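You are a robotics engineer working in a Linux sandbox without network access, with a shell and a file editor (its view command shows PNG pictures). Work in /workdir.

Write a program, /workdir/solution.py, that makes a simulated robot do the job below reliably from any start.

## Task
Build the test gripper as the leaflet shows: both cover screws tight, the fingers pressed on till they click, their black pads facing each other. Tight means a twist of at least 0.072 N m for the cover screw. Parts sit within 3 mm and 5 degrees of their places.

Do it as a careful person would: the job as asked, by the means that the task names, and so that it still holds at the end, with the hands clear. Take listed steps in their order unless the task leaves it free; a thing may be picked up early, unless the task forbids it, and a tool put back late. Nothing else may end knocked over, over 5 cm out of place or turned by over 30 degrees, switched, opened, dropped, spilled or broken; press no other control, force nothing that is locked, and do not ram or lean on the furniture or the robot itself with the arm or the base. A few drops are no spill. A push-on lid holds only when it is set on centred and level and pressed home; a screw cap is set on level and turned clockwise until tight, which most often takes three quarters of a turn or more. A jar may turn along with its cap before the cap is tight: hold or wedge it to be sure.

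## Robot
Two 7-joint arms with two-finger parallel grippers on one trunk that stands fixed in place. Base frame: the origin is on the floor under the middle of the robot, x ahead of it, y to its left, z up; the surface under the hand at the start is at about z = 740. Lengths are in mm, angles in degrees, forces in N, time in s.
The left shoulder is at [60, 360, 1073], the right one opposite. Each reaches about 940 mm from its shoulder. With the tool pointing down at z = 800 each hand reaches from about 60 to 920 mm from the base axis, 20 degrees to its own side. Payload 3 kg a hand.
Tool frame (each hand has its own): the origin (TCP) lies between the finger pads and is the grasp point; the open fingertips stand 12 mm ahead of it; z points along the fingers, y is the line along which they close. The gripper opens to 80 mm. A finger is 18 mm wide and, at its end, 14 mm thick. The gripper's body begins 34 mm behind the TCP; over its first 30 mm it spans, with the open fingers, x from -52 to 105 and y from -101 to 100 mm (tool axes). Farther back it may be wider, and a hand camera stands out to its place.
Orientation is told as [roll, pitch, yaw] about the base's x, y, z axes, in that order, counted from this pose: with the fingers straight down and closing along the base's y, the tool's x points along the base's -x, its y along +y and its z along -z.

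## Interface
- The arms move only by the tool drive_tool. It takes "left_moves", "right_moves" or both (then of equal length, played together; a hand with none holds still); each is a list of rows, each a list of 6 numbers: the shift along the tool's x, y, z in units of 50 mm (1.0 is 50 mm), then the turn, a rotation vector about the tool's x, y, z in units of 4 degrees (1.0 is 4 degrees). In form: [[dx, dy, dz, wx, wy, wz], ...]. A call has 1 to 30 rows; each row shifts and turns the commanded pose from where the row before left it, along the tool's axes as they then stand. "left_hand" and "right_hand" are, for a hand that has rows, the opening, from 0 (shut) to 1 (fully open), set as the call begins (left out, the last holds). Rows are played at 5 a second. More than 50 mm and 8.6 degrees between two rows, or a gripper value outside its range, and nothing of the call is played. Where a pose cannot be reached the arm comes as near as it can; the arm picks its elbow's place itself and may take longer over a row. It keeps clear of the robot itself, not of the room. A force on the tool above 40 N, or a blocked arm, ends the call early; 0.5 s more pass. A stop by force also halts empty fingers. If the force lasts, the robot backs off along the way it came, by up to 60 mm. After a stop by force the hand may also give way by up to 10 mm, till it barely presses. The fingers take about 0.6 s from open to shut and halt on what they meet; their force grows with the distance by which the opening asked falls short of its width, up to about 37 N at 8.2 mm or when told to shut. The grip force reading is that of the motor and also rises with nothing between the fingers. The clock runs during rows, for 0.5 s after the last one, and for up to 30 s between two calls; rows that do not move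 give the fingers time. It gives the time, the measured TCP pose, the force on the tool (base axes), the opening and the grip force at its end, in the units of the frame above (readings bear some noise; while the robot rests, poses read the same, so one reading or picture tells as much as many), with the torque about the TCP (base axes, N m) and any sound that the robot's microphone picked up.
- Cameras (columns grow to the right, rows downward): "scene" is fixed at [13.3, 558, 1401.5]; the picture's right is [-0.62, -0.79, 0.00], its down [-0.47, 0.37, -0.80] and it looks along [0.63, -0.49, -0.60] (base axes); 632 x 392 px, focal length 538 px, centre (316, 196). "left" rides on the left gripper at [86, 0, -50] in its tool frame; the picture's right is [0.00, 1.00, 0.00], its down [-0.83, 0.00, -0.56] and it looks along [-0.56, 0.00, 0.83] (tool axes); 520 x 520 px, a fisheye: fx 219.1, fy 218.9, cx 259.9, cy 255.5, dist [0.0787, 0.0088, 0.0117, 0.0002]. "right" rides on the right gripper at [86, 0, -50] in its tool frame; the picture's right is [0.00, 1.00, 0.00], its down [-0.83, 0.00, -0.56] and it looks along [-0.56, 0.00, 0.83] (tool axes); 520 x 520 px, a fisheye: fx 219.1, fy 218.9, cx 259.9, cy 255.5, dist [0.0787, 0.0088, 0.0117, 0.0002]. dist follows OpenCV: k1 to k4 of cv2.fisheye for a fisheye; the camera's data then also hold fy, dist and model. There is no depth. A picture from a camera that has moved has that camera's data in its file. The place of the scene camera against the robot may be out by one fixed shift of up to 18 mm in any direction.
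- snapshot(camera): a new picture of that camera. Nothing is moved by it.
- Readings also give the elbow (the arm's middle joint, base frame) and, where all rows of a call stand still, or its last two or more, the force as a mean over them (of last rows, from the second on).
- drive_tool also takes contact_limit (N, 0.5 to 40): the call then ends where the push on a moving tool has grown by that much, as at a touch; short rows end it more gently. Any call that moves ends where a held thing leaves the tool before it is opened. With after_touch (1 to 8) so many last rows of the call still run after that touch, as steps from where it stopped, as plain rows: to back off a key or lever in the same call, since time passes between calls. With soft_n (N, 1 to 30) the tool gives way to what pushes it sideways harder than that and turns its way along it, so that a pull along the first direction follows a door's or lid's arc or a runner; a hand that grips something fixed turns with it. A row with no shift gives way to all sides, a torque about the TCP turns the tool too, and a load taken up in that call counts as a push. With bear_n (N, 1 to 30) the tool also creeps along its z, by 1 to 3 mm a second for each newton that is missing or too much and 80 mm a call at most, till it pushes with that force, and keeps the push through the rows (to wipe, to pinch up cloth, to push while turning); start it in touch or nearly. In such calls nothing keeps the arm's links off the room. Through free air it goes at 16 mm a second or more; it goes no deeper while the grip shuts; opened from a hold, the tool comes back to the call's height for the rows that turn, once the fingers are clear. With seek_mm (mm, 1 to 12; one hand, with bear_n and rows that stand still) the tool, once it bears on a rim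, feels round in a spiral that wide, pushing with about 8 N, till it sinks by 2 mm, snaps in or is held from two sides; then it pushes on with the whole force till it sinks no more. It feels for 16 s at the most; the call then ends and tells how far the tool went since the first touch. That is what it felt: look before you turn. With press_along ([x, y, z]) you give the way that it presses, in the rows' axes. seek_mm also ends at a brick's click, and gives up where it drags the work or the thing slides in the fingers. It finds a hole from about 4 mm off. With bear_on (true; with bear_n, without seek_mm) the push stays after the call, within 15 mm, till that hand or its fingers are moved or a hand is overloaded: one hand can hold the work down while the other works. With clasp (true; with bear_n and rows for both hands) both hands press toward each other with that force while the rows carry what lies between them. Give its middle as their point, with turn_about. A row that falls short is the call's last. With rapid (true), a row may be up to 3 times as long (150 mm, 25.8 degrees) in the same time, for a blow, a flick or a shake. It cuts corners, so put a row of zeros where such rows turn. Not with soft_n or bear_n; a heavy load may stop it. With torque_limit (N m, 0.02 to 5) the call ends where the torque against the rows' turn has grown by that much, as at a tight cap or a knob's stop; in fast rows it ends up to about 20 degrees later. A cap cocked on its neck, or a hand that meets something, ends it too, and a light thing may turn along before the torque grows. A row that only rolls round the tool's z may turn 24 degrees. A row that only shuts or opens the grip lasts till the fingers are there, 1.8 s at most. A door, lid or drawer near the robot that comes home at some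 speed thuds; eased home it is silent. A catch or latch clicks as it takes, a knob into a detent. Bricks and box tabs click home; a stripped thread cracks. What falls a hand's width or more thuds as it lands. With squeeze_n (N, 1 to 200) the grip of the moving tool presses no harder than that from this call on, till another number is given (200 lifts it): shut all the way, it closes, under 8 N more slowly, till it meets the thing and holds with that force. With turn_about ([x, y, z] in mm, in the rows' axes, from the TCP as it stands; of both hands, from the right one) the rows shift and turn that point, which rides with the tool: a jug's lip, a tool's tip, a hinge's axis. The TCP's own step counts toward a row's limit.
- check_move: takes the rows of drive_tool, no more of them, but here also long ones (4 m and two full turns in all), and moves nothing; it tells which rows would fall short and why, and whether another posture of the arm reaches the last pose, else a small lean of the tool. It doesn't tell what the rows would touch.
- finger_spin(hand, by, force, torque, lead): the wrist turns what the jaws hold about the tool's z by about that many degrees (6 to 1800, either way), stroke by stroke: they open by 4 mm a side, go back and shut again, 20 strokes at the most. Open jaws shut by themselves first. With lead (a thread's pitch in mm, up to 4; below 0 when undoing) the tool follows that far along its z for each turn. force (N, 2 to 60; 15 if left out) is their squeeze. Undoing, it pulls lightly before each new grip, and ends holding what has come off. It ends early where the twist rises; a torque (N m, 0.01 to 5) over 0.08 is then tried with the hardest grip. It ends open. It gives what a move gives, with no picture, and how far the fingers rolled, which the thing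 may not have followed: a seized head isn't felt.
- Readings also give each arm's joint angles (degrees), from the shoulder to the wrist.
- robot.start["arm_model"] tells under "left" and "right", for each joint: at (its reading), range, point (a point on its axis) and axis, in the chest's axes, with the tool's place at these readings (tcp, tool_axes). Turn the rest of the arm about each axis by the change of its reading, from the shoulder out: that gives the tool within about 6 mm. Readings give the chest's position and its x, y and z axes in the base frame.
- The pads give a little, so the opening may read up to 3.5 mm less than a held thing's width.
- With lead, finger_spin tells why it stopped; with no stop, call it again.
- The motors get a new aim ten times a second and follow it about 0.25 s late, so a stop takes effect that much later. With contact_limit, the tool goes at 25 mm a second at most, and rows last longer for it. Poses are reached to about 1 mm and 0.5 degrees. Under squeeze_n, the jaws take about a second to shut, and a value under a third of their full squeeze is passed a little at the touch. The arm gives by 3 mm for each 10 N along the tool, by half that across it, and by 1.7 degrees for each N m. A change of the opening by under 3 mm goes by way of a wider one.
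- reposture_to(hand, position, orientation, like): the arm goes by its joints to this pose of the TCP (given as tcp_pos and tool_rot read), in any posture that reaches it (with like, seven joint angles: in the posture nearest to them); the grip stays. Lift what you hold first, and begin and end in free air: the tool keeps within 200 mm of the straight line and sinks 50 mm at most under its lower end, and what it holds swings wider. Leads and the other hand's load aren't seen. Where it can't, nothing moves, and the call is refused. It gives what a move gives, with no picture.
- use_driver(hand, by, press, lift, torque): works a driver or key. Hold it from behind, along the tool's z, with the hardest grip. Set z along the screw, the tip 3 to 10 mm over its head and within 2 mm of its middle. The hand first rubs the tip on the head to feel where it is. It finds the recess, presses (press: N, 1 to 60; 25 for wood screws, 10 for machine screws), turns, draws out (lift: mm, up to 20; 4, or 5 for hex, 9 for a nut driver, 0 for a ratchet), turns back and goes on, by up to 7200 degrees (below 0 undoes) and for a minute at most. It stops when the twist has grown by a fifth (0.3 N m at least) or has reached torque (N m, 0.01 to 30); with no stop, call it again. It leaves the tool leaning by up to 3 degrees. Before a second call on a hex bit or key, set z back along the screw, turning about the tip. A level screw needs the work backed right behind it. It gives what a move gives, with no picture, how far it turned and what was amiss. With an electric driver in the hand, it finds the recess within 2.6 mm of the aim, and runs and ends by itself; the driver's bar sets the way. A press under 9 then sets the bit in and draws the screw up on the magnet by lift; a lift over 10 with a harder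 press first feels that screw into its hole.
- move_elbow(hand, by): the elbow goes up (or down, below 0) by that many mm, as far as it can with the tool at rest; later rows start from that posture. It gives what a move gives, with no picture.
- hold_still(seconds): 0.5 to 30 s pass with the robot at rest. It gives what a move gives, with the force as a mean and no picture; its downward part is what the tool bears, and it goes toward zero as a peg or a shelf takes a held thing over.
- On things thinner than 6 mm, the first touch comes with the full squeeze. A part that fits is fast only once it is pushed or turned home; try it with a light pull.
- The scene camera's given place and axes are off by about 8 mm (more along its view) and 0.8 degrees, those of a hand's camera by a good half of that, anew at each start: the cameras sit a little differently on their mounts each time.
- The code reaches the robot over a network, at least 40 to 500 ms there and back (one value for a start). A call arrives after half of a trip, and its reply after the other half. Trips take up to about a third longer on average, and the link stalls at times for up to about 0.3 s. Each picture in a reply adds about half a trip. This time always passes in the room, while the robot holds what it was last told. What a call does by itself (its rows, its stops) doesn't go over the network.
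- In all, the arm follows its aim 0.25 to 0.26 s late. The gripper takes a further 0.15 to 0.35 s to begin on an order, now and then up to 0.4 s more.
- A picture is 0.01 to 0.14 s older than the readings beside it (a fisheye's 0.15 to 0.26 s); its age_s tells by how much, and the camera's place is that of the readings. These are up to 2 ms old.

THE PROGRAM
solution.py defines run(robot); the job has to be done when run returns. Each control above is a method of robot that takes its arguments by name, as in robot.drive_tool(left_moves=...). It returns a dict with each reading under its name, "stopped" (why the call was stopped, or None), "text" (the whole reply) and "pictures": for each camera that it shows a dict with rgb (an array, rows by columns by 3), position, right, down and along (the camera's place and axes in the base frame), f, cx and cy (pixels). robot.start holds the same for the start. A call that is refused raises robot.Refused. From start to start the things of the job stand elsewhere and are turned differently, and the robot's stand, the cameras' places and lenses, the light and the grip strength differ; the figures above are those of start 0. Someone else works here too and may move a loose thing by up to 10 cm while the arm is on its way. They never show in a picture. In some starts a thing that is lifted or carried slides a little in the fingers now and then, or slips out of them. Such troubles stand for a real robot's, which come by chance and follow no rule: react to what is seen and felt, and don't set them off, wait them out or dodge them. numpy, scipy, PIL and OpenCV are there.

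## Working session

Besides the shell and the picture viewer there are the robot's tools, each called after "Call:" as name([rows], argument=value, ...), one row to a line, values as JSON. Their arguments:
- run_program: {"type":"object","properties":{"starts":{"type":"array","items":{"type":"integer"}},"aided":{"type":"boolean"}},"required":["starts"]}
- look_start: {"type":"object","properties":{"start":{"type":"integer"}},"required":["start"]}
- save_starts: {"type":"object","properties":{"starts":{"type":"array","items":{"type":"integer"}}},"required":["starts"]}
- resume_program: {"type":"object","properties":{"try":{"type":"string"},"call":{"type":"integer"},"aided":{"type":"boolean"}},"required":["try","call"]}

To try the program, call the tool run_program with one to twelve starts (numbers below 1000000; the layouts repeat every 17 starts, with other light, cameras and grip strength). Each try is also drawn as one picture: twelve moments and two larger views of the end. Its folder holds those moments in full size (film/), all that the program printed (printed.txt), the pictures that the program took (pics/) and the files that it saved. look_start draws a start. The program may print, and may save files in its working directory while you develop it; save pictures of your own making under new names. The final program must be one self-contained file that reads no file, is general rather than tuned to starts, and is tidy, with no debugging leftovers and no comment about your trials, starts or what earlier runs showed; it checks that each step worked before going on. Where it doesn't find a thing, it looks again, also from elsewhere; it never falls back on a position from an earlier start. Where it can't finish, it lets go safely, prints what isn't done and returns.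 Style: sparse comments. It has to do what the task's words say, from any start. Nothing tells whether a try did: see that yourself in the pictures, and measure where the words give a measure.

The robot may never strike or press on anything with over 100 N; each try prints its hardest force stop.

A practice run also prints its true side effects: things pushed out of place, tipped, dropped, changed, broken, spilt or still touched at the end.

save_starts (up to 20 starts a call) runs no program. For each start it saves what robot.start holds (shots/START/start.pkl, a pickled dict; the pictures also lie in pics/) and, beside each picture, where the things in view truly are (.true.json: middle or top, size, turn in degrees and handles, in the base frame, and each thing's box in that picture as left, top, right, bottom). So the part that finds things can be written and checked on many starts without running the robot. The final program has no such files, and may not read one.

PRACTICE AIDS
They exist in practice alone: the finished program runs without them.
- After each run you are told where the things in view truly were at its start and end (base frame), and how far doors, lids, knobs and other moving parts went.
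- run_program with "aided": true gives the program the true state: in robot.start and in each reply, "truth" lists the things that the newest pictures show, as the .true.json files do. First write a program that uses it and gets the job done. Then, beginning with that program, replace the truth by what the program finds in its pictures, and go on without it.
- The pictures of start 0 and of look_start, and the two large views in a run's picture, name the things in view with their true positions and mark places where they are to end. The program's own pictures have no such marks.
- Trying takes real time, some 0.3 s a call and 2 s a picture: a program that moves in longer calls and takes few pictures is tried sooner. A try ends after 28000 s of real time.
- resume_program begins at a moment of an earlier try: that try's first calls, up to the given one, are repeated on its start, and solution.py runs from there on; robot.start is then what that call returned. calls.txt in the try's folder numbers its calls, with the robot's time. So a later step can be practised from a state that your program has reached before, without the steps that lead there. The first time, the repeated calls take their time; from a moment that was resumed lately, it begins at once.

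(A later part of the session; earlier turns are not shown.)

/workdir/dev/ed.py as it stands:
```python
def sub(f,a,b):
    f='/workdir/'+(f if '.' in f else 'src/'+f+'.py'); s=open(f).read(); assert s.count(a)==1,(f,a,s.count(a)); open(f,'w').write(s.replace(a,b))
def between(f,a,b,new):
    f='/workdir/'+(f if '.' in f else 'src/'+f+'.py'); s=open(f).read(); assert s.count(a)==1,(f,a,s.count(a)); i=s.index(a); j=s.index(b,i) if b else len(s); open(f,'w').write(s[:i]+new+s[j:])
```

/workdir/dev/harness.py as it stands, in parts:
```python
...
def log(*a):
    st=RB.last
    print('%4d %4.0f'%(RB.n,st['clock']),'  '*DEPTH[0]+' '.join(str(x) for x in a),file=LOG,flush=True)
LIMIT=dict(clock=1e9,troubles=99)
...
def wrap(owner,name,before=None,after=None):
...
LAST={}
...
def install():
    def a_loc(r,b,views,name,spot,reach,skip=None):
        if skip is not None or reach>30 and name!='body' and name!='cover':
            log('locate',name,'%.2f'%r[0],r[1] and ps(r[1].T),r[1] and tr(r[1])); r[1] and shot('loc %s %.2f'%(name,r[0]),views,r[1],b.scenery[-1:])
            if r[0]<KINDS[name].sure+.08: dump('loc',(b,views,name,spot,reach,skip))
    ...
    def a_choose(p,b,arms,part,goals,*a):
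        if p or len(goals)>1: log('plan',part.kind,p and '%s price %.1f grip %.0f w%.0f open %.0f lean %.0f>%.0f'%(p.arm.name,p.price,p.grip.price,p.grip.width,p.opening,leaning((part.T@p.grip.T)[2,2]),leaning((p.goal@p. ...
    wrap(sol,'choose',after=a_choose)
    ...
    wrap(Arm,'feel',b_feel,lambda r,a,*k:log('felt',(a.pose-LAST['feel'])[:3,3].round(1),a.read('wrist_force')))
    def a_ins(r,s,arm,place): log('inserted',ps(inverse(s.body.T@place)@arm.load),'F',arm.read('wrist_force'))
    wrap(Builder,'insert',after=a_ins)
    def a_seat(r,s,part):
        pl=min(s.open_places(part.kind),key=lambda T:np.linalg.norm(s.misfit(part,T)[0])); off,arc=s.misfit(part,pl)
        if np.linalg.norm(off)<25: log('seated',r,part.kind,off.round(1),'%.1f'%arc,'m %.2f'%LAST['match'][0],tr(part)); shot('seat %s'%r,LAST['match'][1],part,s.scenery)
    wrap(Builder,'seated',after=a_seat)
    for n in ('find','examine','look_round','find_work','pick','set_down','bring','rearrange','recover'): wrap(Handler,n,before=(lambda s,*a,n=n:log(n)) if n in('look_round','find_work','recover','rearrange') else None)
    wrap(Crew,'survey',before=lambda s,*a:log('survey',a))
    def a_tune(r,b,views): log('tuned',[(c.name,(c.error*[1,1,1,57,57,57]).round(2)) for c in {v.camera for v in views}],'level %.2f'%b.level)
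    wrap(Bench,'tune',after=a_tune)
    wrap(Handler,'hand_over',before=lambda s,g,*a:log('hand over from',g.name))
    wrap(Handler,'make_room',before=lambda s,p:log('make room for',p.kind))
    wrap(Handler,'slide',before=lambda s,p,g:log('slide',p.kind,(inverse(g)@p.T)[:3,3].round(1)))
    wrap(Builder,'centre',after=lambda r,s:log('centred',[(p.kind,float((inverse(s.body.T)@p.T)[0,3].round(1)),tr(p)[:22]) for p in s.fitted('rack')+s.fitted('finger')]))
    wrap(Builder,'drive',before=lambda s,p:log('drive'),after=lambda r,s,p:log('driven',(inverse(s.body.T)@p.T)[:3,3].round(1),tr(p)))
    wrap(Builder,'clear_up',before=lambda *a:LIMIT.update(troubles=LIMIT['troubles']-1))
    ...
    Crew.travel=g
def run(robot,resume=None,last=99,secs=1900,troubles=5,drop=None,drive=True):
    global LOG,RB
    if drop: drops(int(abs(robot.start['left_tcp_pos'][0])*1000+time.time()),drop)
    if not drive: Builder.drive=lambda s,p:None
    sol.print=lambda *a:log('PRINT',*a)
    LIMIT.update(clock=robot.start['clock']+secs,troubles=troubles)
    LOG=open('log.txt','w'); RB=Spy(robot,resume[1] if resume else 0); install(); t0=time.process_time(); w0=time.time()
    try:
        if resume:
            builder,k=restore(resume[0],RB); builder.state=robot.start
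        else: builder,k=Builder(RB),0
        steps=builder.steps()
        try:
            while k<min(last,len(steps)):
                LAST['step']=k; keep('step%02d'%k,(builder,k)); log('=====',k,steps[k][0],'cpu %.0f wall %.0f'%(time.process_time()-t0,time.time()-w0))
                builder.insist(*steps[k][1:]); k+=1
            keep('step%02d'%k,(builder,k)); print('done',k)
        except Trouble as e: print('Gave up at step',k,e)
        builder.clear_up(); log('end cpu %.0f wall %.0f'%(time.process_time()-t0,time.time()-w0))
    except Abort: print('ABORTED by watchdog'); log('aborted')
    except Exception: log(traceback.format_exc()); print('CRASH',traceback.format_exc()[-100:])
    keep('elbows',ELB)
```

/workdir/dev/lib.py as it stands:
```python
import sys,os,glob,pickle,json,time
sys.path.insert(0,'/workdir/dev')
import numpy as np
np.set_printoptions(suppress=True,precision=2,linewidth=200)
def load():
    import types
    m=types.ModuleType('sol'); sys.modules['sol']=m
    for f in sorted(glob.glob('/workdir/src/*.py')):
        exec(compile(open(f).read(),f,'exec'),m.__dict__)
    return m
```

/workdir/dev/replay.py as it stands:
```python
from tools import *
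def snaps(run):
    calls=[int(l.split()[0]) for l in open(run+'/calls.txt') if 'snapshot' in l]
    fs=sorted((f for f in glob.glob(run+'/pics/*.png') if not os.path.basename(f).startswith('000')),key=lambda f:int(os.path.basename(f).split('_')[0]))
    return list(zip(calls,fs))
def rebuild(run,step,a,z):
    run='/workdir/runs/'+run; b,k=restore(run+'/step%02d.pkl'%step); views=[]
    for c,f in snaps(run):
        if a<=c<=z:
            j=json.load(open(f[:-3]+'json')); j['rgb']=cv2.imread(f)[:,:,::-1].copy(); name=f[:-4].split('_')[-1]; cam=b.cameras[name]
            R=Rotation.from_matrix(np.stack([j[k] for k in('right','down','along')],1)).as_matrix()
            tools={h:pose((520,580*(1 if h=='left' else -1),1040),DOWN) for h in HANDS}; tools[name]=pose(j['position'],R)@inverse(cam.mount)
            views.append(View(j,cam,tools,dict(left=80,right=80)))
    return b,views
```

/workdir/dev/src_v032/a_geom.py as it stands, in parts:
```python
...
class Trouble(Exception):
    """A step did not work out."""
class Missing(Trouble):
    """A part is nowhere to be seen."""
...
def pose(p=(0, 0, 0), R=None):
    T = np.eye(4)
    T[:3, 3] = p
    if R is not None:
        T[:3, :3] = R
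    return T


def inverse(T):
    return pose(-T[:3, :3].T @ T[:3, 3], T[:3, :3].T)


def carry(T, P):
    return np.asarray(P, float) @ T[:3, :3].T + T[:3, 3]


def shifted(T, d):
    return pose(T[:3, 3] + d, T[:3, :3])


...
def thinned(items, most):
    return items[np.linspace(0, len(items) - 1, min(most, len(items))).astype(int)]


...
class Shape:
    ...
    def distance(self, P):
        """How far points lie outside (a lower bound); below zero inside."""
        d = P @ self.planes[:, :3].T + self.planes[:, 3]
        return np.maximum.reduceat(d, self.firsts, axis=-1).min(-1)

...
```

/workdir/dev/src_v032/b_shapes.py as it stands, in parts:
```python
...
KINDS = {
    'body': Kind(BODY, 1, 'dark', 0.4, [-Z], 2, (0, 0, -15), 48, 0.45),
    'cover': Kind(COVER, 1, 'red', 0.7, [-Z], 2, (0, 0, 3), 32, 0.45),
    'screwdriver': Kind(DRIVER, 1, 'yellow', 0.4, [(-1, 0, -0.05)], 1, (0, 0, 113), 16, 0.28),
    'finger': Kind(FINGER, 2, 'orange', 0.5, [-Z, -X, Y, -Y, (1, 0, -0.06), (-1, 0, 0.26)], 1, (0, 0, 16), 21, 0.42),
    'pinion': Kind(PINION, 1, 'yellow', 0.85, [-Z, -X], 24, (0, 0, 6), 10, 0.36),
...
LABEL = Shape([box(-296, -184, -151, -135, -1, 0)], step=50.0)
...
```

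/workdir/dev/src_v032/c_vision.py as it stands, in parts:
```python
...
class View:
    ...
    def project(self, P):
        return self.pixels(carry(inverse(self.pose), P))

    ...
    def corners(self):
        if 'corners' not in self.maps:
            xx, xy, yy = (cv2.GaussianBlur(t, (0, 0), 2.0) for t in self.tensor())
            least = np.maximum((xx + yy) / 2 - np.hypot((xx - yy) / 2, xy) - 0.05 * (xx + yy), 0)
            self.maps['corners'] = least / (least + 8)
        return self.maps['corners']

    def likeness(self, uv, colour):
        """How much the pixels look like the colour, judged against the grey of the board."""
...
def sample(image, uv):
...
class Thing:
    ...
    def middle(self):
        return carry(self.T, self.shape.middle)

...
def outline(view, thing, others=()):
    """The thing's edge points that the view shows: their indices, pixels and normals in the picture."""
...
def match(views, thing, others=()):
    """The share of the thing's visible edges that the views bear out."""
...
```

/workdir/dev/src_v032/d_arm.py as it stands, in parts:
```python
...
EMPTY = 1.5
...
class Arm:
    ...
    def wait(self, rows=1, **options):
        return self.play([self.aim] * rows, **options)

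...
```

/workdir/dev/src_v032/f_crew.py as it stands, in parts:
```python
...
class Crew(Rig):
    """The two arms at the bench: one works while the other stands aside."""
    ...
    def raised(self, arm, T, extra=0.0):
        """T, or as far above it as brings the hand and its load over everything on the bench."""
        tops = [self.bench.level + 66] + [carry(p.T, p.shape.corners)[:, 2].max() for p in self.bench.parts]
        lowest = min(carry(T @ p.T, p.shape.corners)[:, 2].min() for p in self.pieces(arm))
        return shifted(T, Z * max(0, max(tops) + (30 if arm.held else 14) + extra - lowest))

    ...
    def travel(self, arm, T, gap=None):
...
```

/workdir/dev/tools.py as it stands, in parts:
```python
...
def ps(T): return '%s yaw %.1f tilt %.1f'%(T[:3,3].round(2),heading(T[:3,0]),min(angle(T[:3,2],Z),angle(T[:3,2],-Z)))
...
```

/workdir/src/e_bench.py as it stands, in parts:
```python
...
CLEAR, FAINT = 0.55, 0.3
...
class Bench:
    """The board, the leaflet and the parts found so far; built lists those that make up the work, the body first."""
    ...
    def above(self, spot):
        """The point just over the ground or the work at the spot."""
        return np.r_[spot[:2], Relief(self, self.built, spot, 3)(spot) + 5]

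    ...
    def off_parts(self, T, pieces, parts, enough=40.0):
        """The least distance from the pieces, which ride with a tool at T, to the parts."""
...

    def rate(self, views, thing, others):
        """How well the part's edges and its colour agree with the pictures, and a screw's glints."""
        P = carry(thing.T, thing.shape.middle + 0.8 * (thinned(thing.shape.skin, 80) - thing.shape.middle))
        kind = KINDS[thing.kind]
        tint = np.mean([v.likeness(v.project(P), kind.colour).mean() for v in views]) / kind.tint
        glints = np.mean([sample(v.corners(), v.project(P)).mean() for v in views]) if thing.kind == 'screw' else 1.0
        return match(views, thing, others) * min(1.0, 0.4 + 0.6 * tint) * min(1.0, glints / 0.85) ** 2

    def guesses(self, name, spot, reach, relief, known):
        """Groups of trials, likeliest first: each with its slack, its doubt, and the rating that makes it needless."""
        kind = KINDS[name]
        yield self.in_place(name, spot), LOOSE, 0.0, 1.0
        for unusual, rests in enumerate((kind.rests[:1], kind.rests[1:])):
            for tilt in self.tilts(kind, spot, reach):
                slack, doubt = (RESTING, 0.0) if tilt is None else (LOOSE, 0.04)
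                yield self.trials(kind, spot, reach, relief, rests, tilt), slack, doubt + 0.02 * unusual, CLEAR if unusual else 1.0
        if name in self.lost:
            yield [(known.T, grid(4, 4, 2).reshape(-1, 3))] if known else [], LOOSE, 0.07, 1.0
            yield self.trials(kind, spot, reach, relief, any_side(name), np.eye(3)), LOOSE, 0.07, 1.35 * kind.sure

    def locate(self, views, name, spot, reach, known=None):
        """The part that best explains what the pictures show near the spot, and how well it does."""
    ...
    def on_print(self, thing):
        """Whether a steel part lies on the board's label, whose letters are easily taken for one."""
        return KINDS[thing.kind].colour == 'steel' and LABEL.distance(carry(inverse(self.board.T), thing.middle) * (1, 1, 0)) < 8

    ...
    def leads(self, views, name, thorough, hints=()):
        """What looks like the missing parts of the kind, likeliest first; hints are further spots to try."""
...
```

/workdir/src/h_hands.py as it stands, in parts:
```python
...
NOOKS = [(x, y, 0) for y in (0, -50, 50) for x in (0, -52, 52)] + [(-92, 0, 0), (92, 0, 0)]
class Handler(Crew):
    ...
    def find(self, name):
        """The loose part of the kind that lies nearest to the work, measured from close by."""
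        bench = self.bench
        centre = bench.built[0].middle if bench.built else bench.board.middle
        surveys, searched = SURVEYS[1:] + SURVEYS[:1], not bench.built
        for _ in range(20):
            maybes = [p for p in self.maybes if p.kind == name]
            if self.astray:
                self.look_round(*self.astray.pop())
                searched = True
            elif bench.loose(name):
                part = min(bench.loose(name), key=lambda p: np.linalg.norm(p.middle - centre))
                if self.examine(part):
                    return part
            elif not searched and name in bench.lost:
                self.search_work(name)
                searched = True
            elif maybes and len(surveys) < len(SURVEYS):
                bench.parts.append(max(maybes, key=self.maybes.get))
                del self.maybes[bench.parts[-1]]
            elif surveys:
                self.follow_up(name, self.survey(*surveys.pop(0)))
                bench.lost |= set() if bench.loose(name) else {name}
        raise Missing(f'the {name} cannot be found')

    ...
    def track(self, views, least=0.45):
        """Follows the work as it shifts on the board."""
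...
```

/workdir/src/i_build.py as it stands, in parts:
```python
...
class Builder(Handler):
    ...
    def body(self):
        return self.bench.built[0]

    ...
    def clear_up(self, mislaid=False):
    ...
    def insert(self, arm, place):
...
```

```bash
cd /workdir/dev; export OMP_NUM_THREADS=1 OPENBLAS_NUM_THREADS=1; cat > /tmp/e.py <<'E'
from ed import *
sub('h_hands',"        raise Missing(f'the {name} cannot be found')","        bench.ruled_out, bench.missed = [], []\n        raise Missing(f'the {name} cannot be found')")
E
PYTHONPATH=.:$PYTHONPATH python /tmp/e.py
cat >> tools.py <<'E'
class _Lazy:
    def __init__(s,n,f): s.n,s.f=n,f
    def __get__(s,o,t=None): return o.__dict__.setdefault(s.n,s.f())
Bench.missed=_Lazy('missed',list); Handler.maybes=_Lazy('maybes',dict)
E
cat > /tmp/a.py <<'E'
from replay import *
for run,step,a,z,name,spot,real in (('033_start57',8,398,407,'screw',(664,5),(700,-16)),('033_start59',9,638,647,'screw',(406,133),(406,133)),('033_start63',8,422,431,'screw',(539,61),(544,51)),('033_start65',8,561,570,'screw',(509,-84),(550,-79))):
    B,views=rebuild(run,step,a,z); b=B.bench; B.track(views,FAINT)
    b.lost={name}; sp=np.r_[spot,0.]
    loose=b.loose(name); gone=min(loose,key=lambda p:np.linalg.norm(p.middle-B.body.middle)); b.parts.remove(gone)
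    loc=b.locate
    def L(*a):
        t=time.time(); r=loc(*a); print('     loc',a[2].round(),a[3],'%.2f'%r[0],r[1] and ps(r[1].T),'%.1fs'%(time.time()-t)); return r
    b.locate=L
    print(run,'real',real)
    for t in b.leads(views,name,True,[b.above(sp)]+[b.above(s) for s in carry(B.body.T,NOOKS)]): print('  lead',t.middle.round(),b.on_print(t))
E
PYTHONPATH=.:$PYTHONPATH timeout 570 python /tmp/a.py
```

```text
033_start57 real (700, -16)
     loc [500. 145. 759.] 9 0.36 [493.39 140.21 752.78] yaw -98.8 tilt 81.5 0.4s
     loc [499. 165. 759.] 9 0.45 [497.69 169.26 752.38] yaw 90.5 tilt 81.5 0.4s
     loc [504. 241. 759.] 9 0.50 [497.16 224.58 752.89] yaw -82.0 tilt 81.5 0.4s
     loc [498. 197. 759.] 9 0.52 [488.97 212.73 752.44] yaw 111.1 tilt 81.5 0.4s
     loc [664.   5. 807.] 32 0.54 [697.23 -10.24 818.32] yaw 1.3 tilt 0.0 1.6s
     loc [665.   5. 807.] 32 0.54 [697.42  -9.97 818.33] yaw 0.8 tilt 0.0 1.6s
     loc [710. -21. 807.] 32 0.51 [697.56  -9.75 818.28] yaw 0.8 tilt 0.0 1.7s
     loc [620.  31. 807.] 32 0.40 [648.49  25.12 797.41] yaw 52.8 tilt 81.5 1.6s
     loc [690.  49. 755.] 32 0.09 [712.8   23.49 761.51] yaw 140.4 tilt 81.5 16.0s
     loc [735.  23. 755.] 32 0.35 [695.72 -20.96 795.37] yaw -117.7 tilt 80.8 16.7s
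     loc [645.  75. 755.] 32 0.09 [657.99  54.25 761.44] yaw -25.8 tilt 81.5 16.2s
     loc [640. -38. 755.] 32 0.14 [675.41 -39.13 772.85] yaw -72.5 tilt 15.7 15.4s
     loc [685. -64. 755.] 32 0.27 [672.88 -38.34 776.86] yaw -44.7 tilt 48.6 15.4s
     loc [595. -12. 755.] 32 0.38 [614.85  -8.83 754.74] yaw 153.0 tilt 86.7 16.0s
     loc [745. -41. 755.] 32 0.12 [722.25 -22.17 752.58] yaw -109.0 tilt 81.5 16.7s
     loc [585.  51. 755.] 32 0.08 [598.33  50.73 752.52] yaw -17.8 tilt 81.5 16.4s
  lead [697. -10. 827.] False
  lead [492. 204. 754.] True
  lead [643.  18. 799.] False
  lead [496. 233. 754.] True
  lead [607.  -5. 754.] False
  lead [700. -13. 797.] False
  lead [498. 160. 754.] True
  lead [678. -43. 771.] False
033_start59 real (406, 133)
     loc [405. 184. 759.] 9 0.45 [396.21 202.13 752.42] yaw 98.6 tilt 81.5 0.4s
     loc [405.  92. 759.] 9 0.49 [414.98  91.6  752.64] yaw -92.3 tilt 81.5 0.4s
     loc [597. 340. 749.] 9 0.19 [601.24 350.73 757.34] yaw -99.0 tilt 33.1 1.9s
     loc [345. 340. 749.] 9 0.10 [360.16 351.79 733.69] yaw 31.3 tilt 66.8 2.5s
     loc [406. 133. 807.] 32 0.65 [406.8  131.01 793.18] yaw -178.8 tilt 2.7 0.4s
     loc [465. 132. 807.] 32 0.38 [428.73 136.78 797.69] yaw -179.3 tilt 81.5 1.6s
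     loc [413. 132. 807.] 32 0.65 [406.8  131.01 793.18] yaw -178.8 tilt 2.7 0.2s
     loc [517. 133. 807.] 32 0.31 [524.1  131.47 797.7 ] yaw 46.2 tilt 16.3 18.6s
     loc [465.  82. 755.] 32 0.11 [496.25 101.72 761.39] yaw 179.5 tilt 81.5 17.7s
     loc [413.  82. 755.] 32 0.24 [408.06 105.78 752.5 ] yaw 2.1 tilt 81.5 16.3s
     loc [517.  83. 755.] 32 0.14 [511.86  88.08 761.72] yaw -90.0 tilt 81.5 13.6s
     loc [464. 182. 755.] 32 0.19 [494.47 172.25 756.7 ] yaw 172.9 tilt 52.0 14.9s
     loc [412. 182. 755.] 32 0.47 [398.55 177.75 752.96] yaw 102.0 tilt 81.5 1.7s
     loc [516. 183. 755.] 32 0.43 [504.66 165.03 761.62] yaw -159.8 tilt 81.5 1.6s
     loc [373. 131. 745.] 32 0.46 [398.46 128.24 797.36] yaw -157.5 tilt 36.0 4.8s
     loc [557. 133. 755.] 32 0.22 [518.74 138.98 752.6 ] yaw -174.0 tilt 81.5 17.8s
  lead [407. 131. 802.] True
  lead [513. 168. 763.] False
  lead [438. 137. 799.] False
  lead [415. 100. 754.] True
  lead [400. 169. 754.] True
  lead [403. 130. 805.] True
  lead [398. 193. 754.] True
  lead [522. 130. 806.] False
033_start63 real (544, 51)
     loc [537.  54. 759.] 9 0.43 [550.44  52.2  752.62] yaw 0.2 tilt 81.5 0.5s
     loc [447. 168. 759.] 9 0.46 [445.35 171.81 752.54] yaw 85.4 tilt 81.5 0.5s
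     loc [448. 204. 759.] 9 0.46 [447.3  198.46 752.5 ] yaw -89.6 tilt 81.5 0.5s
     loc [448. 232. 759.] 9 0.47 [448.09 223.82 752.79] yaw -87.4 tilt 81.5 0.5s
     loc [539.  61. 755.] 32 0.43 [550.44  52.2  752.61] yaw 0.2 tilt 81.5 1.8s
     loc [540.   2. 807.] 32 0.32 [568.29  -5.53 810.3 ] yaw 109.0 tilt 60.9 18.6s
     loc [488.   2. 807.] 32 0.39 [492.92  43.68 761.73] yaw 77.7 tilt 81.5 1.9s
     loc [592.   2. 807.] 32 0.35 [589.59  42.67 752.59] yaw 75.4 tilt 81.5 1.8s
     loc [539. -48. 755.] 32 0.13 [565.99 -38.77 759.26] yaw 0.0 tilt 0.0 17.4s
     loc [487. -48. 755.] 32 0.06 [479.58 -17.06 804.49] yaw 164.3 tilt 81.5 17.4s
     loc [591. -48. 755.] 32 0.03 [594.37 -55.97 752.6 ] yaw -9.6 tilt 81.5 17.3s
     loc [540.  52. 755.] 32 0.43 [550.44  52.2  752.62] yaw 0.2 tilt 81.5 1.6s
     loc [488.  52. 755.] 32 0.42 [492.87  43.49 761.68] yaw 77.8 tilt 81.5 1.6s
     loc [592.  52. 755.] 32 0.35 [589.3   42.56 752.57] yaw 78.6 tilt 81.5 1.6s
     loc [448.   2. 755.] 32 0.17 [486.22  38.06 752.63] yaw 47.9 tilt 81.5 20.7s
     loc [632.   1. 755.] 32 0.17 [594.06  35.91 761.62] yaw -42.4 tilt 75.7 16.8s
  lead [542.  52. 754.] False
  lead [491.  35. 763.] False
  lead [588.  34. 754.] False
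  lead [448. 233. 754.] True
  lead [447. 207. 754.] True
  lead [445. 163. 754.] True
  lead [566.   2. 806.] False
033_start65 real (550, -79)
     loc [726.  -6. 759.] 9 0.38 [724.43  -4.29 750.17] yaw -1.0 tilt 0.0 0.5s
     loc [459. 141. 759.] 9 0.38 [460.99 119.5  752.86] yaw -88.0 tilt 81.5 0.5s
     loc [ 727. -234.  759.] 9 0.14 [ 709.39 -247.41  749.48] yaw -169.0 tilt 79.2 3.3s
     loc [ 314. -358.  749.] 9 0.02 [ 322.54 -352.92  740.11] yaw -0.0 tilt 0.0 2.2s
     loc [509. -84. 807.] 32 0.25 [525.14 -60.65 801.53] yaw 110.2 tilt 77.8 16.8s
     loc [503. -64. 807.] 32 0.34 [470.18 -69.4  820.2 ] yaw 118.3 tilt 81.5 1.5s
     loc [548. -38. 807.] 32 0.30 [534.42 -40.19 797.33] yaw 29.7 tilt 81.5 16.8s
     loc [457. -89. 807.] 32 0.65 [442.87 -52.38 752.48] yaw 109.2 tilt 81.5 1.9s
  lead [446. -61. 754.] False
  lead [724.  -4. 759.] False
  lead [474. -77. 822.] False
  lead [527. -45. 799.] False
  lead [461. 128. 754.] True
```

```bash
cd /workdir/dev; export OMP_NUM_THREADS=1 OPENBLAS_NUM_THREADS=1; cat > /tmp/e.py <<'E'
from ed import *
sub('e_bench',"LABEL.distance(carry(inverse(self.board.T), thing.middle) * (1, 1, 0)) < 8","self.off_parts(pose(), [Thing('label', LABEL, self.board.T)], [thing]) < 3")
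E
PYTHONPATH=.:$PYTHONPATH python /tmp/e.py
cat > /tmp/a.py <<'E'
from replay import *
for run,step,a,z,name,spot,real in (('033_start57',8,398,407,'screw',(664,5),(700,-16)),('033_start59',9,638,647,'screw',(406,133),(406,133)),('033_start63',8,422,431,'screw',(539,61),(544,51)),('033_start65',8,561,570,'screw',(509,-84),(550,-79))):
    B,views=rebuild(run,step,a,z); b=B.bench; B.track(views,FAINT)
    sp=np.r_[spot,0.]
    loose=b.loose(name); gone=min(loose,key=lambda p:np.linalg.norm(p.middle-B.body.middle)); b.parts.remove(gone)
    print(run,'real',real); pairs=[]
    for s in [b.above(sp)]+[b.above(s) for s in carry(B.body.T,NOOKS)]:
        r,t=b.locate(views,name,s,32)
        if r>.3:
            print('   %.2f'%r,t.middle.round(),[(len(outline(v,t,b.scenery)[0]),len(outline(v,t)[0])) for v in views],b.on_print(t))
E
PYTHONPATH=.:$PYTHONPATH timeout 570 python /tmp/a.py
```

```text
033_start57 real (700, -16)
   0.54 [697. -10. 827.] [(82, 82), (79, 79), (78, 78)] False
   0.54 [697. -10. 827.] [(82, 82), (79, 79), (78, 78)] False
   0.51 [698. -10. 827.] [(82, 82), (79, 79), (78, 78)] False
   0.40 [643.  18. 799.] [(21, 84), (54, 85), (53, 64)] False
   0.34 [726.   2. 754.] [(0, 83), (38, 73), (6, 74)] False
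   0.33 [605.  -2. 763.] [(84, 84), (0, 82), (79, 85)] False
033_start59 real (406, 133)
   0.65 [407. 131. 802.] [(54, 79), (56, 79), (56, 82)] False
   0.38 [438. 137. 799.] [(14, 86), (43, 84), (43, 86)] False
   0.65 [407. 131. 802.] [(54, 79), (56, 79), (56, 82)] False
   0.31 [522. 130. 806.] [(57, 81), (55, 78), (62, 79)] False
   0.47 [400. 169. 754.] [(74, 74), (74, 74), (0, 81)] True
   0.43 [513. 168. 763.] [(70, 84), (77, 77), (0, 80)] False
   0.46 [403. 130. 805.] [(76, 84), (51, 51), (70, 82)] False
033_start63 real (544, 51)
   0.43 [542.  52. 754.] [(83, 83), (85, 85), (79, 79)] False
   0.39 [491.  35. 763.] [(46, 74), (68, 85), (70, 85)] False
   0.35 [587.  34. 754.] [(6, 74), (34, 84), (28, 86)] False
   0.43 [542.  52. 754.] [(83, 83), (85, 85), (79, 79)] False
   0.42 [491.  35. 763.] [(44, 74), (67, 85), (68, 84)] False
   0.35 [588.  34. 754.] [(6, 74), (33, 82), (28, 86)] False
033_start65 real (550, -79)
   0.34 [474. -77. 822.] [(74, 74), (82, 82), (78, 78)] False
   0.30 [527. -45. 799.] [(53, 81), (49, 76), (32, 85)] False
   0.65 [446. -61. 754.] [(11, 78), (0, 83), (1, 74)] False
   0.30 [524. -15. 763.] [(41, 77), (0, 83), (53, 74)] False
   0.43 [444. -56. 754.] [(54, 78), (0, 86), (35, 73)] False
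```

```bash
cd /workdir/dev; export OMP_NUM_THREADS=1 OPENBLAS_NUM_THREADS=1; cat > /tmp/e.py <<'E'
from ed import *
between('e_bench','    def rate(self, views, thing, others):','    def guesses','''    def rate(self, views, thing, others):
        """How well the part's edges and its colour agree with the pictures; a screw must also glint and be in sight."""
        P = carry(thing.T, thing.shape.middle + 0.8 * (thinned(thing.shape.skin, 80) - thing.shape.middle))
        kind = KINDS[thing.kind]
        tint = np.mean([v.likeness(v.project(P), kind.colour).mean() for v in views]) / kind.tint
        rating = match(views, thing, others) * min(1.0, 0.4 + 0.6 * tint)
        if thing.kind == 'screw':
            glints = np.mean([sample(v.corners(), v.project(P)).mean() for v in views])
            shown, whole = (sum(len(outline(v, thing, hiding)[0]) for v in views) for hiding in (others, ()))
            rating *= min(1.0, glints / 0.85) ** 2 * min(1.0, 2 * shown / (whole + 1))
        return rating

''')
sub('dev/harness.py',"def run(robot,resume=None,last=99,secs=1900,troubles=5,drop=None,drive=True):","""def aimed(seed,kind,times,box=(100,70)):
    rng=np.random.default_rng(seed); travel=Crew.travel; left=[times]
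    def g(s,arm,T,gap=None):
        if arm.held and arm.held.kind==kind and left[0]>0 and s.bench.built:
            left[0]-=1; here=carry(arm.load,arm.held.shape.middle); goal=carry(s.bench.built[0].T,np.r_[rng.uniform(-1,1,2)*box,0])
            try: travel(s,arm,s.raised(arm,shifted(arm.aim,(goal-here)*(1,1,0))))
            except Trouble as e:
                if arm.gap<EMPTY: raise
            arm.wait(2,gap=min(arm.gap+14,80)); arm.wait(3,gap=0)
            log('INJECTED DROP',kind,carry(inverse(s.bench.built[0].T)@arm.load,arm.held.shape.middle).round(),'gap',arm.gap); LIMIT['troubles']+=1
            raise Trouble('injected')
        return travel(s,arm,T,gap)
    Crew.travel=g
    ins=Builder.insist
    def insist(s,step,*a):
        for k in range(9):
            was=left[0]
            try: return ins(s,step,*a)
            except Trouble as e:
                if str(e)!='injected': raise
                s.clear_up()
    Builder.insist=insist
def run(robot,resume=None,last=99,secs=1900,troubles=5,drop=None,drive=True,aim=None):
    for a in aim or (): aimed(int(time.time()*1000)%100000,*a)""")
sub('dev/harness.py',"    wrap(Crew,'survey',before","""    wrap(Handler,'search_work',before=lambda s,n:log('search work'))
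    wrap(Bench,'leads',after=lambda r,b,v,n,*a:n in b.lost and log('leads',n,[p.middle.round().astype(int).tolist() for p in r[:4]]))
    wrap(Handler,'examine',after=lambda r,s,p,wary=False:wary and log('examined',r,s.maybes.get(p,'')))
    wrap(Crew,'survey',before""")
sub('dev/harness.py',"if skip is not None or reach>30 and name!='body' and name!='cover':","if skip is not None:")
sub('dev/harness.py',"        if p or len(goals)>1: log('plan'","        if DEPTH[0]<=LAST.get('quiet',99) and (p or len(goals)>1) and len(a)<2: log('plan'")
E
PYTHONPATH=.:$PYTHONPATH python /tmp/e.py; PYTHONPATH=.:$PYTHONPATH python t_find.py 0 1 2 3 4 5 6 7 8 9 10 11 12 13 14 15 16 2>&1 | cut -c1-120
cat > /workdir/solution.py <<'E'
import sys
sys.path.insert(0,'/workdir/dev')
import harness
def run(robot): harness.run(robot,resume=('/workdir/runs/033_start57/step08.pkl',368),last=9,secs=1700,troubles=6,aim=[('screw',8)])
E
```

```text
== 0 board [-0.3 -0.3 -0.4] n 10 t 1.8 22.0
== 1 board [-0.  -0.3 -0.5] n 10 t 1.8 16.6
     screwdriver [ 477. -298.  760.] err [-2.1  0.9 -5. ] dyaw -1 tilt 85 true 0
     screw [ 724. -233.  743.] err [ 2.1 -4.3  0.4] dyaw 0 tilt 81 true 80
== 2 board [ 0.  -0.1 -0.6] n 10 t 1.8 17.5
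     screwdriver [ 476. -326.  760.] err [-1.8  0.3 -5. ] dyaw -1 tilt 85 true 0
== 3 board [-0.2 -0.1 -0.5] n 10 t 1.7 12.2
     screwdriver [ 455. -274.  760.] err [-1.9  0.1 -4.8] dyaw -1 tilt 85 true 0
== 4 board [-0.5 -0.2 -0.5] n 10 t 1.7 11.4
     screwdriver [ 636. -283.  760.] err [-1.5  1.  -4.7] dyaw -1 tilt 85 true 0
== 5 board [-0.1 -0.4 -0.3] n 10 t 1.7 17.9
== 6 board [-0.4 -0.7 -0.6] n 10 t 1.8 9.9
== 7 board [-0.3 -0.1 -0.4] n 10 t 1.8 11.1
== 8 board [-0.3  0.1 -0.5] n 10 t 1.7 8.3
== 9 board [-0.1 -0.7 -0.2] n 10 t 1.3 10.1
== 10 board [-0.3  0.1 -0.5] n 10 t 1.2 10.2
== 11 board [-0.5 -0.1 -0.4] n 10 t 1.7 16.5
     screw [ 754. -112.  758.] err [-2.7 -0.4 -0.7] dyaw 0 tilt 180 true 0
== 12 board [-0.1 -0.3 -0.4] n 10 t 1.7 20.9
== 13 board [-0.  -0.7 -0.5] n 10 t 1.7 13.7
     screwdriver [ 416. -194.  760.] err [-1.7  0.7 -4.9] dyaw -1 tilt 85 true 0
== 14 board [ 0.3 -0.2 -0.5] n 10 t 1.8 13.2
== 15 board [-0.2 -0.4 -0.4] n 10 t 1.7 15.0
     screwdriver [ 612. -211.  760.] err [-1.8  0.1 -4.7] dyaw -2 tilt 85 true 0
== 16 board [-0.4 -0.3 -0.5] n 10 t 1.7 10.5
```

```bash
cd /workdir; cat > /workdir/solution.py <<'E'
import sys
sys.path.insert(0,'/workdir/dev')
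import harness
def run(robot): harness.run(robot,resume=('/workdir/runs/033_start63/step08.pkl',389),last=9,secs=1700,troubles=6,aim=[('screw',8)])
E
sed -n 385,392p runs/033_start63/calls.txt | cut -c1-150
```

```text
385 708.6 s hold_still
386 708.7 s snapshot
387 714.7 s drive_tool
388 715.8 s hold_still
389 715.8 s snapshot
390 718.7 s drive_tool
391 719.7 s hold_still
392 719.8 s snapshot
```

Call:
resume_program(try="033_start63", call=389, aided=true)

```text
start 63: the program ran to its end; ended at 2281 s after 871 calls; force stops 0; side effects: none; picture: runs/034_start63/film.png
truly, at the start (base frame, mm): gripper body middle [460.0, -13.0, 776.0], turned -168.0 degrees; pinion middle [461.0, 123.0, 755.0], turned -35.0 degrees; red cover middle [674.0, -249.0, 761.0], turned -91.0 degrees; jaw rack middle [652.0, 288.0, 762.0], turned -96.0 degrees; jaw rack middle [448.0, 211.0, 767.0], turned -60.0 degrees; gripper finger middle [736.0, 187.0, 783.0], turned 9.0 degrees; cover screw middle [667.0, -148.0, 759.0], turned -42.0 degrees; gripper finger middle [591.0, 254.0, 783.0], turned -9.0 degrees; cover screw middle [563.0, -266.0, 759.0], turned -65.0 degrees; gripper kit board middle [583.0, -47.0, 749.0], turned -91.0 degrees; kit screwdriver middle [505.0, -215.0, 765.0], turned -91.0 degrees; leaflet middle [918.0, -120.0, 873.0], turned -90.0 degrees
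truly, at the end (base frame, mm): gripper body middle [604.0, 57.0, 776.0], turned 179.0 degrees; red cover middle [604.0, 58.0, 799.0], turned 179.0 degrees; jaw rack middle [620.0, 58.0, 801.0], turned 179.0 degrees; jaw rack middle [590.0, 58.0, 801.0], turned -1.0 degrees; gripper finger middle [736.0, 187.0, 783.0], turned 9.0 degrees; gripper finger middle [591.0, 254.0, 783.0], turned -9.0 degrees; cover screw middle [661.0, 57.0, 802.0], turned -32.0 degrees
done 9
```

```bash
cd /workdir; dev/L 034_start63 0 2000 170
```

```text
 389 716 ===== 8 put the first screw in cpu 0 wall 0
 392 719 ~ truth gripper body [541.0, 2.0, 776.0] -180.0 0
 392 719 ~ truth gripper finger [736.0, 187.0, 783.0] 9.0 0
 392 719 ~ truth cover screw [670.0, -162.0, 753.0] -6.0 80
 392 719 ~ truth gripper finger [591.0, 254.0, 783.0] -9.0 0
 392 719 ~ truth cover screw [563.0, -266.0, 759.0] -65.0 0
 392 719 ~ truth kit screwdriver [505.0, -215.0, 765.0] -91.0 0
 400 732 locate screw 0.41 [ 676.06 -155.28 752.47] yaw 48.9 tilt 81.4 err [0.2 0. 0.8] true yaw -6 tilt 80
 400 732 rearrange
 400 732 plan screw right price 15.1 grip 0 w9 open 25 lean 1>1 [509.1 123.66 752.6 ] yaw -41.1 tilt 81.4
 418 761 INJECTED DROP screw [ -8. -11. 55.] gap 0.0
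 418 761 PRINT injected; trying again
 421 767 look_round
 424 771 ~ truth cover screw [533.0, -9.0, 805.0] -6.0 80
 430 782 discover 3 [] n 9
 430 782 leads screw [[533, -9, 806], [442, 161, 754]]
 442 809 locate screw 0.59 [538.52 -2.2 804.37] yaw 50.2 tilt 81.4 err [-0.2 -0. 0.7] true yaw -6 tilt 80
 442 809 examined True 
 454 829 locate screw 0.50 [538.79 -2.19 804.57] yaw 49.1 tilt 81.4 err [-0. 0.1 0.9] true yaw -6 tilt 80
 465 852 hand over from left
 469 857 INJECTED DROP screw [ 7. -8. 55.] gap 0.1
 469 857 PRINT injected; trying again
 472 864 look_round
 475 869 ~ truth cover screw [548.0, -7.0, 805.0] -7.0 80
 482 881 discover 3 [] n 9
 482 881 leads screw [[548, -7, 806], [447, 230, 754], [443, 195, 754], [442, 161, 754]]
 494 904 locate screw 0.58 [553.63 -0.1 804.59] yaw 49.3 tilt 81.4 err [-0.2 0.2 0.9] true yaw -7 tilt 80
 494 904 examined True 
 506 924 locate screw 0.52 [553.79 -0.03 804.4 ] yaw 48.1 tilt 81.4 err [-0.1 0.3 0.7] true yaw -7 tilt 80
 506 924 rearrange
 506 924 plan screw right price 19.3 grip 0 w9 open 25 lean 1>1 [509.02 123.56 752.59] yaw -41.9 tilt 81.4
 523 954 ! drive_ ['heard: thud'] [484.5 65.6 861.6] F [-0.4 -0.9 0.9]
 524 956 INJECTED DROP screw [-53. 69. 56.] gap 0.0
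 524 956 PRINT injected; trying again
 527 962 look_round
 530 966 ~ truth cover screw [489.0, 71.0, 753.0] -7.0 80
 536 977 discover 3 [] n 9
 536 977 leads screw [[490, 71, 754], [446, 197, 754], [447, 234, 754], [442, 163, 754]]
 550 1003 locate screw 0.43 [495.33 77.48 752.53] yaw 46.5 tilt 81.5 err [0.2 0. 0.9] true yaw -7 tilt 80
 550 1003 examined True 
 565 1030 locate screw 0.38 [494.95 77.78 752.56] yaw 49.3 tilt 81.5 err [0.1 0. 0.9] true yaw -7 tilt 80
 565 1030 rearrange
 565 1030 plan screw left price 40.2 grip 22 w19 open 35 lean 0>0 [501.73 138.38 752.6 ] yaw 94.3 tilt 81.5
 579 1051 PRINT the screw is not between the fingers as it should be; trying again
 588 1065 ~ truth cover screw [488.0, 65.0, 753.0] 1.0 80
 602 1087 locate screw 0.32 [489.41 73.67 752.22] yaw 76.0 tilt 81.4 err [-0.7 0. 0.6] true yaw 1 tilt 80
 602 1087 rearrange
 602 1087 make room for screw
 602 1087 plan screw left price 0.6 grip 0 w9 open 25 lean 1>1 [489.41 73.67 752.22] yaw 76.0 tilt 81.4
 602 1087 slide body [-60.7 103.5 0. ]
 602 1087 plan body left price 4.2 grip 0 w54 open 70 lean 0>0 [541.08 1.5 796.25] yaw -0.4 tilt 0.0
 621 1127 ~ truth gripper body [604.0, -103.0, 776.0] 179.0 0
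 633 1147 locate screw 0.52 [ 562.65 -266.09 750.77] yaw 1.1 tilt 0.1 err [-0.3 -0.1 0.8] true yaw -65 tilt 0
 633 1147 plan screw right price 2.9 grip 0 w9 open 25 lean 0>0 [ 660.1 -103.04 793.25] yaw -0.3 tilt 0.0
 653 1179 ! drive_ ['heard: thud'] [ 556.1 -166.3 873.8] F [ 0.5 -0.6 0.6]
 654 1181 INJECTED DROP screw [-47. -64. 62.] gap 0.0
 654 1181 PRINT injected; trying again
 658 1189 look_round
 661 1194 ~ truth cover screw [555.0, -167.0, 759.0] -64.0 0
 667 1204 discover 3 [] n 9
 667 1204 leads screw [[555, -166, 760]]
 680 1224 locate screw 0.59 [ 555.01 -167.05 750.93] yaw -0.2 tilt 0.1 err [ 0. -0. 0.9] true yaw -64 tilt 0
 680 1224 examined True 
 696 1246 locate screw 0.61 [ 555.07 -166.94 750.93] yaw 2.7 tilt 0.0 err [0.1 0.1 0.9] true yaw -64 tilt 0
 696 1246 plan screw right price 6.4 grip 0 w9 open 25 lean 0>0 [ 660.67 -103.33 793.25] yaw -60.8 tilt 0.0
 714 1275 ! drive_ ['heard: thud'] [ 523.4 -100.8 873.4] F [-0.7 0.9 0. ]
 715 1276 INJECTED DROP screw [-80. 0. 61.] gap 0.3
 715 1276 PRINT injected; trying again
 719 1283 look_round
 722 1287 ~ truth cover screw [521.0, -88.0, 753.0] -18.0 80
 728 1294 discover 3 [] n 9
 728 1294 leads screw [[521, -89, 754]]
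 744 1335 locate screw 0.48 [523.16 -96.51 752.91] yaw -74.6 tilt 81.5 err [-0.2 0.1 1.2] true yaw -18 tilt 80
 744 1335 examined True 
 759 1362 locate screw 0.47 [523.44 -96.51 752.75] yaw -74.7 tilt 81.5 err [0.1 0.1 1.1] true yaw -18 tilt 80
 759 1362 rearrange
 759 1362 make room for screw
 759 1362 plan screw right price 0.5 grip 0 w9 open 25 lean 1>1 [523.44 -96.51 752.75] yaw -74.7 tilt 81.5
 759 1362 slide body [ 2.3 -160. 0. ]
 759 1362 plan body right price 4.2 grip 0 w54 open 70 lean 0>0 [ 603.37 -102.75 796.25] yaw -0.8 tilt 0.0
 779 1404 ~ truth gripper body [604.0, 57.0, 776.0] 179.0 0
 791 1420 locate screw 0.40 [489.73 73.63 752.68] yaw 79.6 tilt 81.5 err [ 0.1 -0.1 1. ] true yaw 1 tilt 80
 791 1420 rearrange
 791 1420 plan screw left price 28.6 grip 10 w18 open 34 lean 0>0 [487.18 -18.64 752.61] yaw -10.4 tilt 81.5
 809 1451 ! drive_ ['heard: thud'] [694.2 40.7 863.2] F [-0.8 -0.4 0.4]
 810 1452 INJECTED DROP screw [ 91. -15. 56.] gap 0.2
 810 1452 PRINT injected; trying again
 814 1459 look_round
 817 1464 ~ truth cover screw [697.0, 41.0, 753.0] -4.0 80
 823 1475 discover 3 [] n 9
 823 1475 leads screw [[697, 41, 754], [710, -285, 754]]
 838 1509 locate screw 0.41 [697.66 49.86 752.87] yaw 84.3 tilt 81.4 err [-0.2 0. 1.2] true yaw -4 tilt 80
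 838 1509 examined True 
 853 1530 locate screw 0.47 [697.82 50.02 752.79] yaw 83.1 tilt 81.4 err [-0.3 0.2 1.1] true yaw -4 tilt 80
 853 1530 rearrange
 853 1530 plan screw left price 30.8 grip 12 w18 open 34 lean 0>0 [469.59 -15.97 752.6 ] yaw 173.1 tilt 81.4
 868 1559 ! drive_ ['heard: thud'] [623.4 123.5 861.2] F [ 0.6 -0.9 -0.2]
 869 1560 INJECTED DROP screw [14. 66. 55.] gap 0.0
 869 1560 PRINT injected; trying again
 873 1569 look_round
 876 1574 ~ truth cover screw [618.0, 121.0, 753.0] -3.0 80
 883 1585 discover 3 [] n 9
 883 1585 leads screw [[618, 121, 754], [448, 210, 754], [449, 232, 754], [447, 166, 754]]
 898 1606 locate screw 0.38 [618.06 130.51 752.65] yaw 88.8 tilt 81.5 err [-0.1 0.6 1. ] true yaw -3 tilt 80
 898 1606 discover 4 [] n 9
 898 1606 examined False 0.23096946
 914 1630 locate screw 0.35 [447.48 216.6 752.52] yaw 87.0 tilt 81.4 err [-171. 86.7 0.9] true yaw -3 tilt 80
 914 1630 discover 4 [] n 9
 914 1630 examined False 0.08487317631216784
 930 1653 locate screw 0.33 [448.96 223.4 749.27] yaw -75.6 tilt 72.3 err [-171.2 110.7 -1. ] true yaw -3 tilt 80
 930 1653 discover 4 [] n 9
 930 1653 examined False 0.06453495178306817
 930 1653 search work
 949 1687 discover 6 [] n 9
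 949 1687 leads screw [[553, 89, 754], [645, -210, 754], [653, 20, 754], [648, 90, 763]]
 964 1735 locate screw 0.28 [557.07 93.97 759.04] yaw 1.6 tilt 0.0 err [-60.9 -27. 15. ] true yaw -3 tilt 80
 964 1735 discover 4 [] n 9
 964 1735 examined False 0.1321624919391153
 980 1770 locate screw 0.09 [ 653.1 -211.83 752.39] yaw 0.8 tilt 81.5 err [ 123.2 -124. 0.7] true yaw -18 tilt 80
 980 1770 discover 4 [] n 9
 980 1770 examined False 
 996 1796 locate screw 0.14 [650.85 17.37 752.8 ] yaw -94.9 tilt 81.5 err [ 33.6 -94.8 1.1] true yaw -3 tilt 80
 996 1796 discover 4 [] n 9
 996 1796 examined False 
1014 1829 locate screw 0.35 [523.22 -96.76 752.66] yaw -75.7 tilt 81.5 err [ 0. -0.1 1. ] true yaw -18 tilt 80
1028 1846 hand over from right
1031 1850 ! drive_ ['heard: thud'] [569.9 -4.2 861.9] F [-0.3 0.1 0.5]
1032 1851 INJECTED DROP screw [-36. -54. 57.] gap 0.0
1032 1851 PRINT injected; trying again
1036 1858 look_round
1039 1863 ~ truth cover screw [542.0, -10.0, 753.0] -123.0 80
1045 1874 discover 3 [] n 8
1045 1874 leads screw [[542, -10, 754], [451, 231, 755], [447, 175, 754], [619, 116, 754]]
1061 1919 locate screw 0.43 [548.84 -15.29 752.55] yaw -40.2 tilt 81.4 err [0. 0.5 0.9] true yaw -123 tilt 80
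1061 1919 examined True 
1077 1943 locate screw 0.33 [446.97 237.23 757.79] yaw -97.1 tilt 80.0 err [-172.1 107.4 3.2] true yaw -3 tilt 80
1077 1943 discover 4 [] n 9
1077 1943 examined False 0.05946734364665812
1093 1970 locate screw 0.36 [447.43 195.22 749.89] yaw 86.9 tilt 73.2 err [-171. 65.6 -0.5] true yaw -3 tilt 80
1093 1970 discover 4 [] n 9
1093 1970 examined False 0.08752217828125347
1093 1970 search work
1112 2000 discover 6 [] n 9
1112 2000 leads screw [[618, 122, 755], [651, 25, 758], [536, -4, 766], [446, 195, 754]]
1126 2049 locate screw 0.32 [619.15 130.4 752.73] yaw 83.3 tilt 81.4 err [0.1 0.6 1.1] true yaw -3 tilt 80
1126 2049 discover 4 [] n 9
1126 2049 examined False 0.1712384
1142 2078 locate screw 0.05 [656.51 15.71 752.97] yaw -96.2 tilt 81.5 err [ 39.5 -96.4 1.3] true yaw -3 tilt 80
1142 2078 discover 4 [] n 9
1142 2078 examined False 
1157 2105 locate screw 0.22 [547.85 -10.46 758.77] yaw 151.7 tilt 80.9 err [-2. 3.7 4.4] true yaw -123 tilt 80
1157 2105 discover 4 [] n 9
1157 2105 examined False 
1174 2138 locate screw 0.41 [548.98 -15.11 752.68] yaw -40.2 tilt 81.5 err [0.2 0.6 1. ] true yaw -123 tilt 80
1174 2138 rearrange
1174 2138 plan screw left price 28.3 grip 10 w18 open 34 lean 0>0 [490.27 -32.21 752.61] yaw -175.2 tilt 81.5
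1197 2180 ~ truth cover screw [498.0, -30.0, 753.0] 102.0 80
1209 2200 locate screw 0.39 [488.71 -30.58 752.7 ] yaw -178.0 tilt 81.5 err [-0.4 -0.3 1. ] true yaw 102 tilt 80
1222 2219 hand over from left
1246 2258 inserted [ 0.39 -0.12 -0.32] yaw -0.3 tilt 0.3 F [ 3.1 -0.7 0.4]
1254 2270 seated True screw [ 0.5 -0.4 0.9] 1.4 m 0.63 err [ 0.6 -0.5 1.1] true yaw -32 tilt 0
1260 2281 end cpu 513 wall 2067
```

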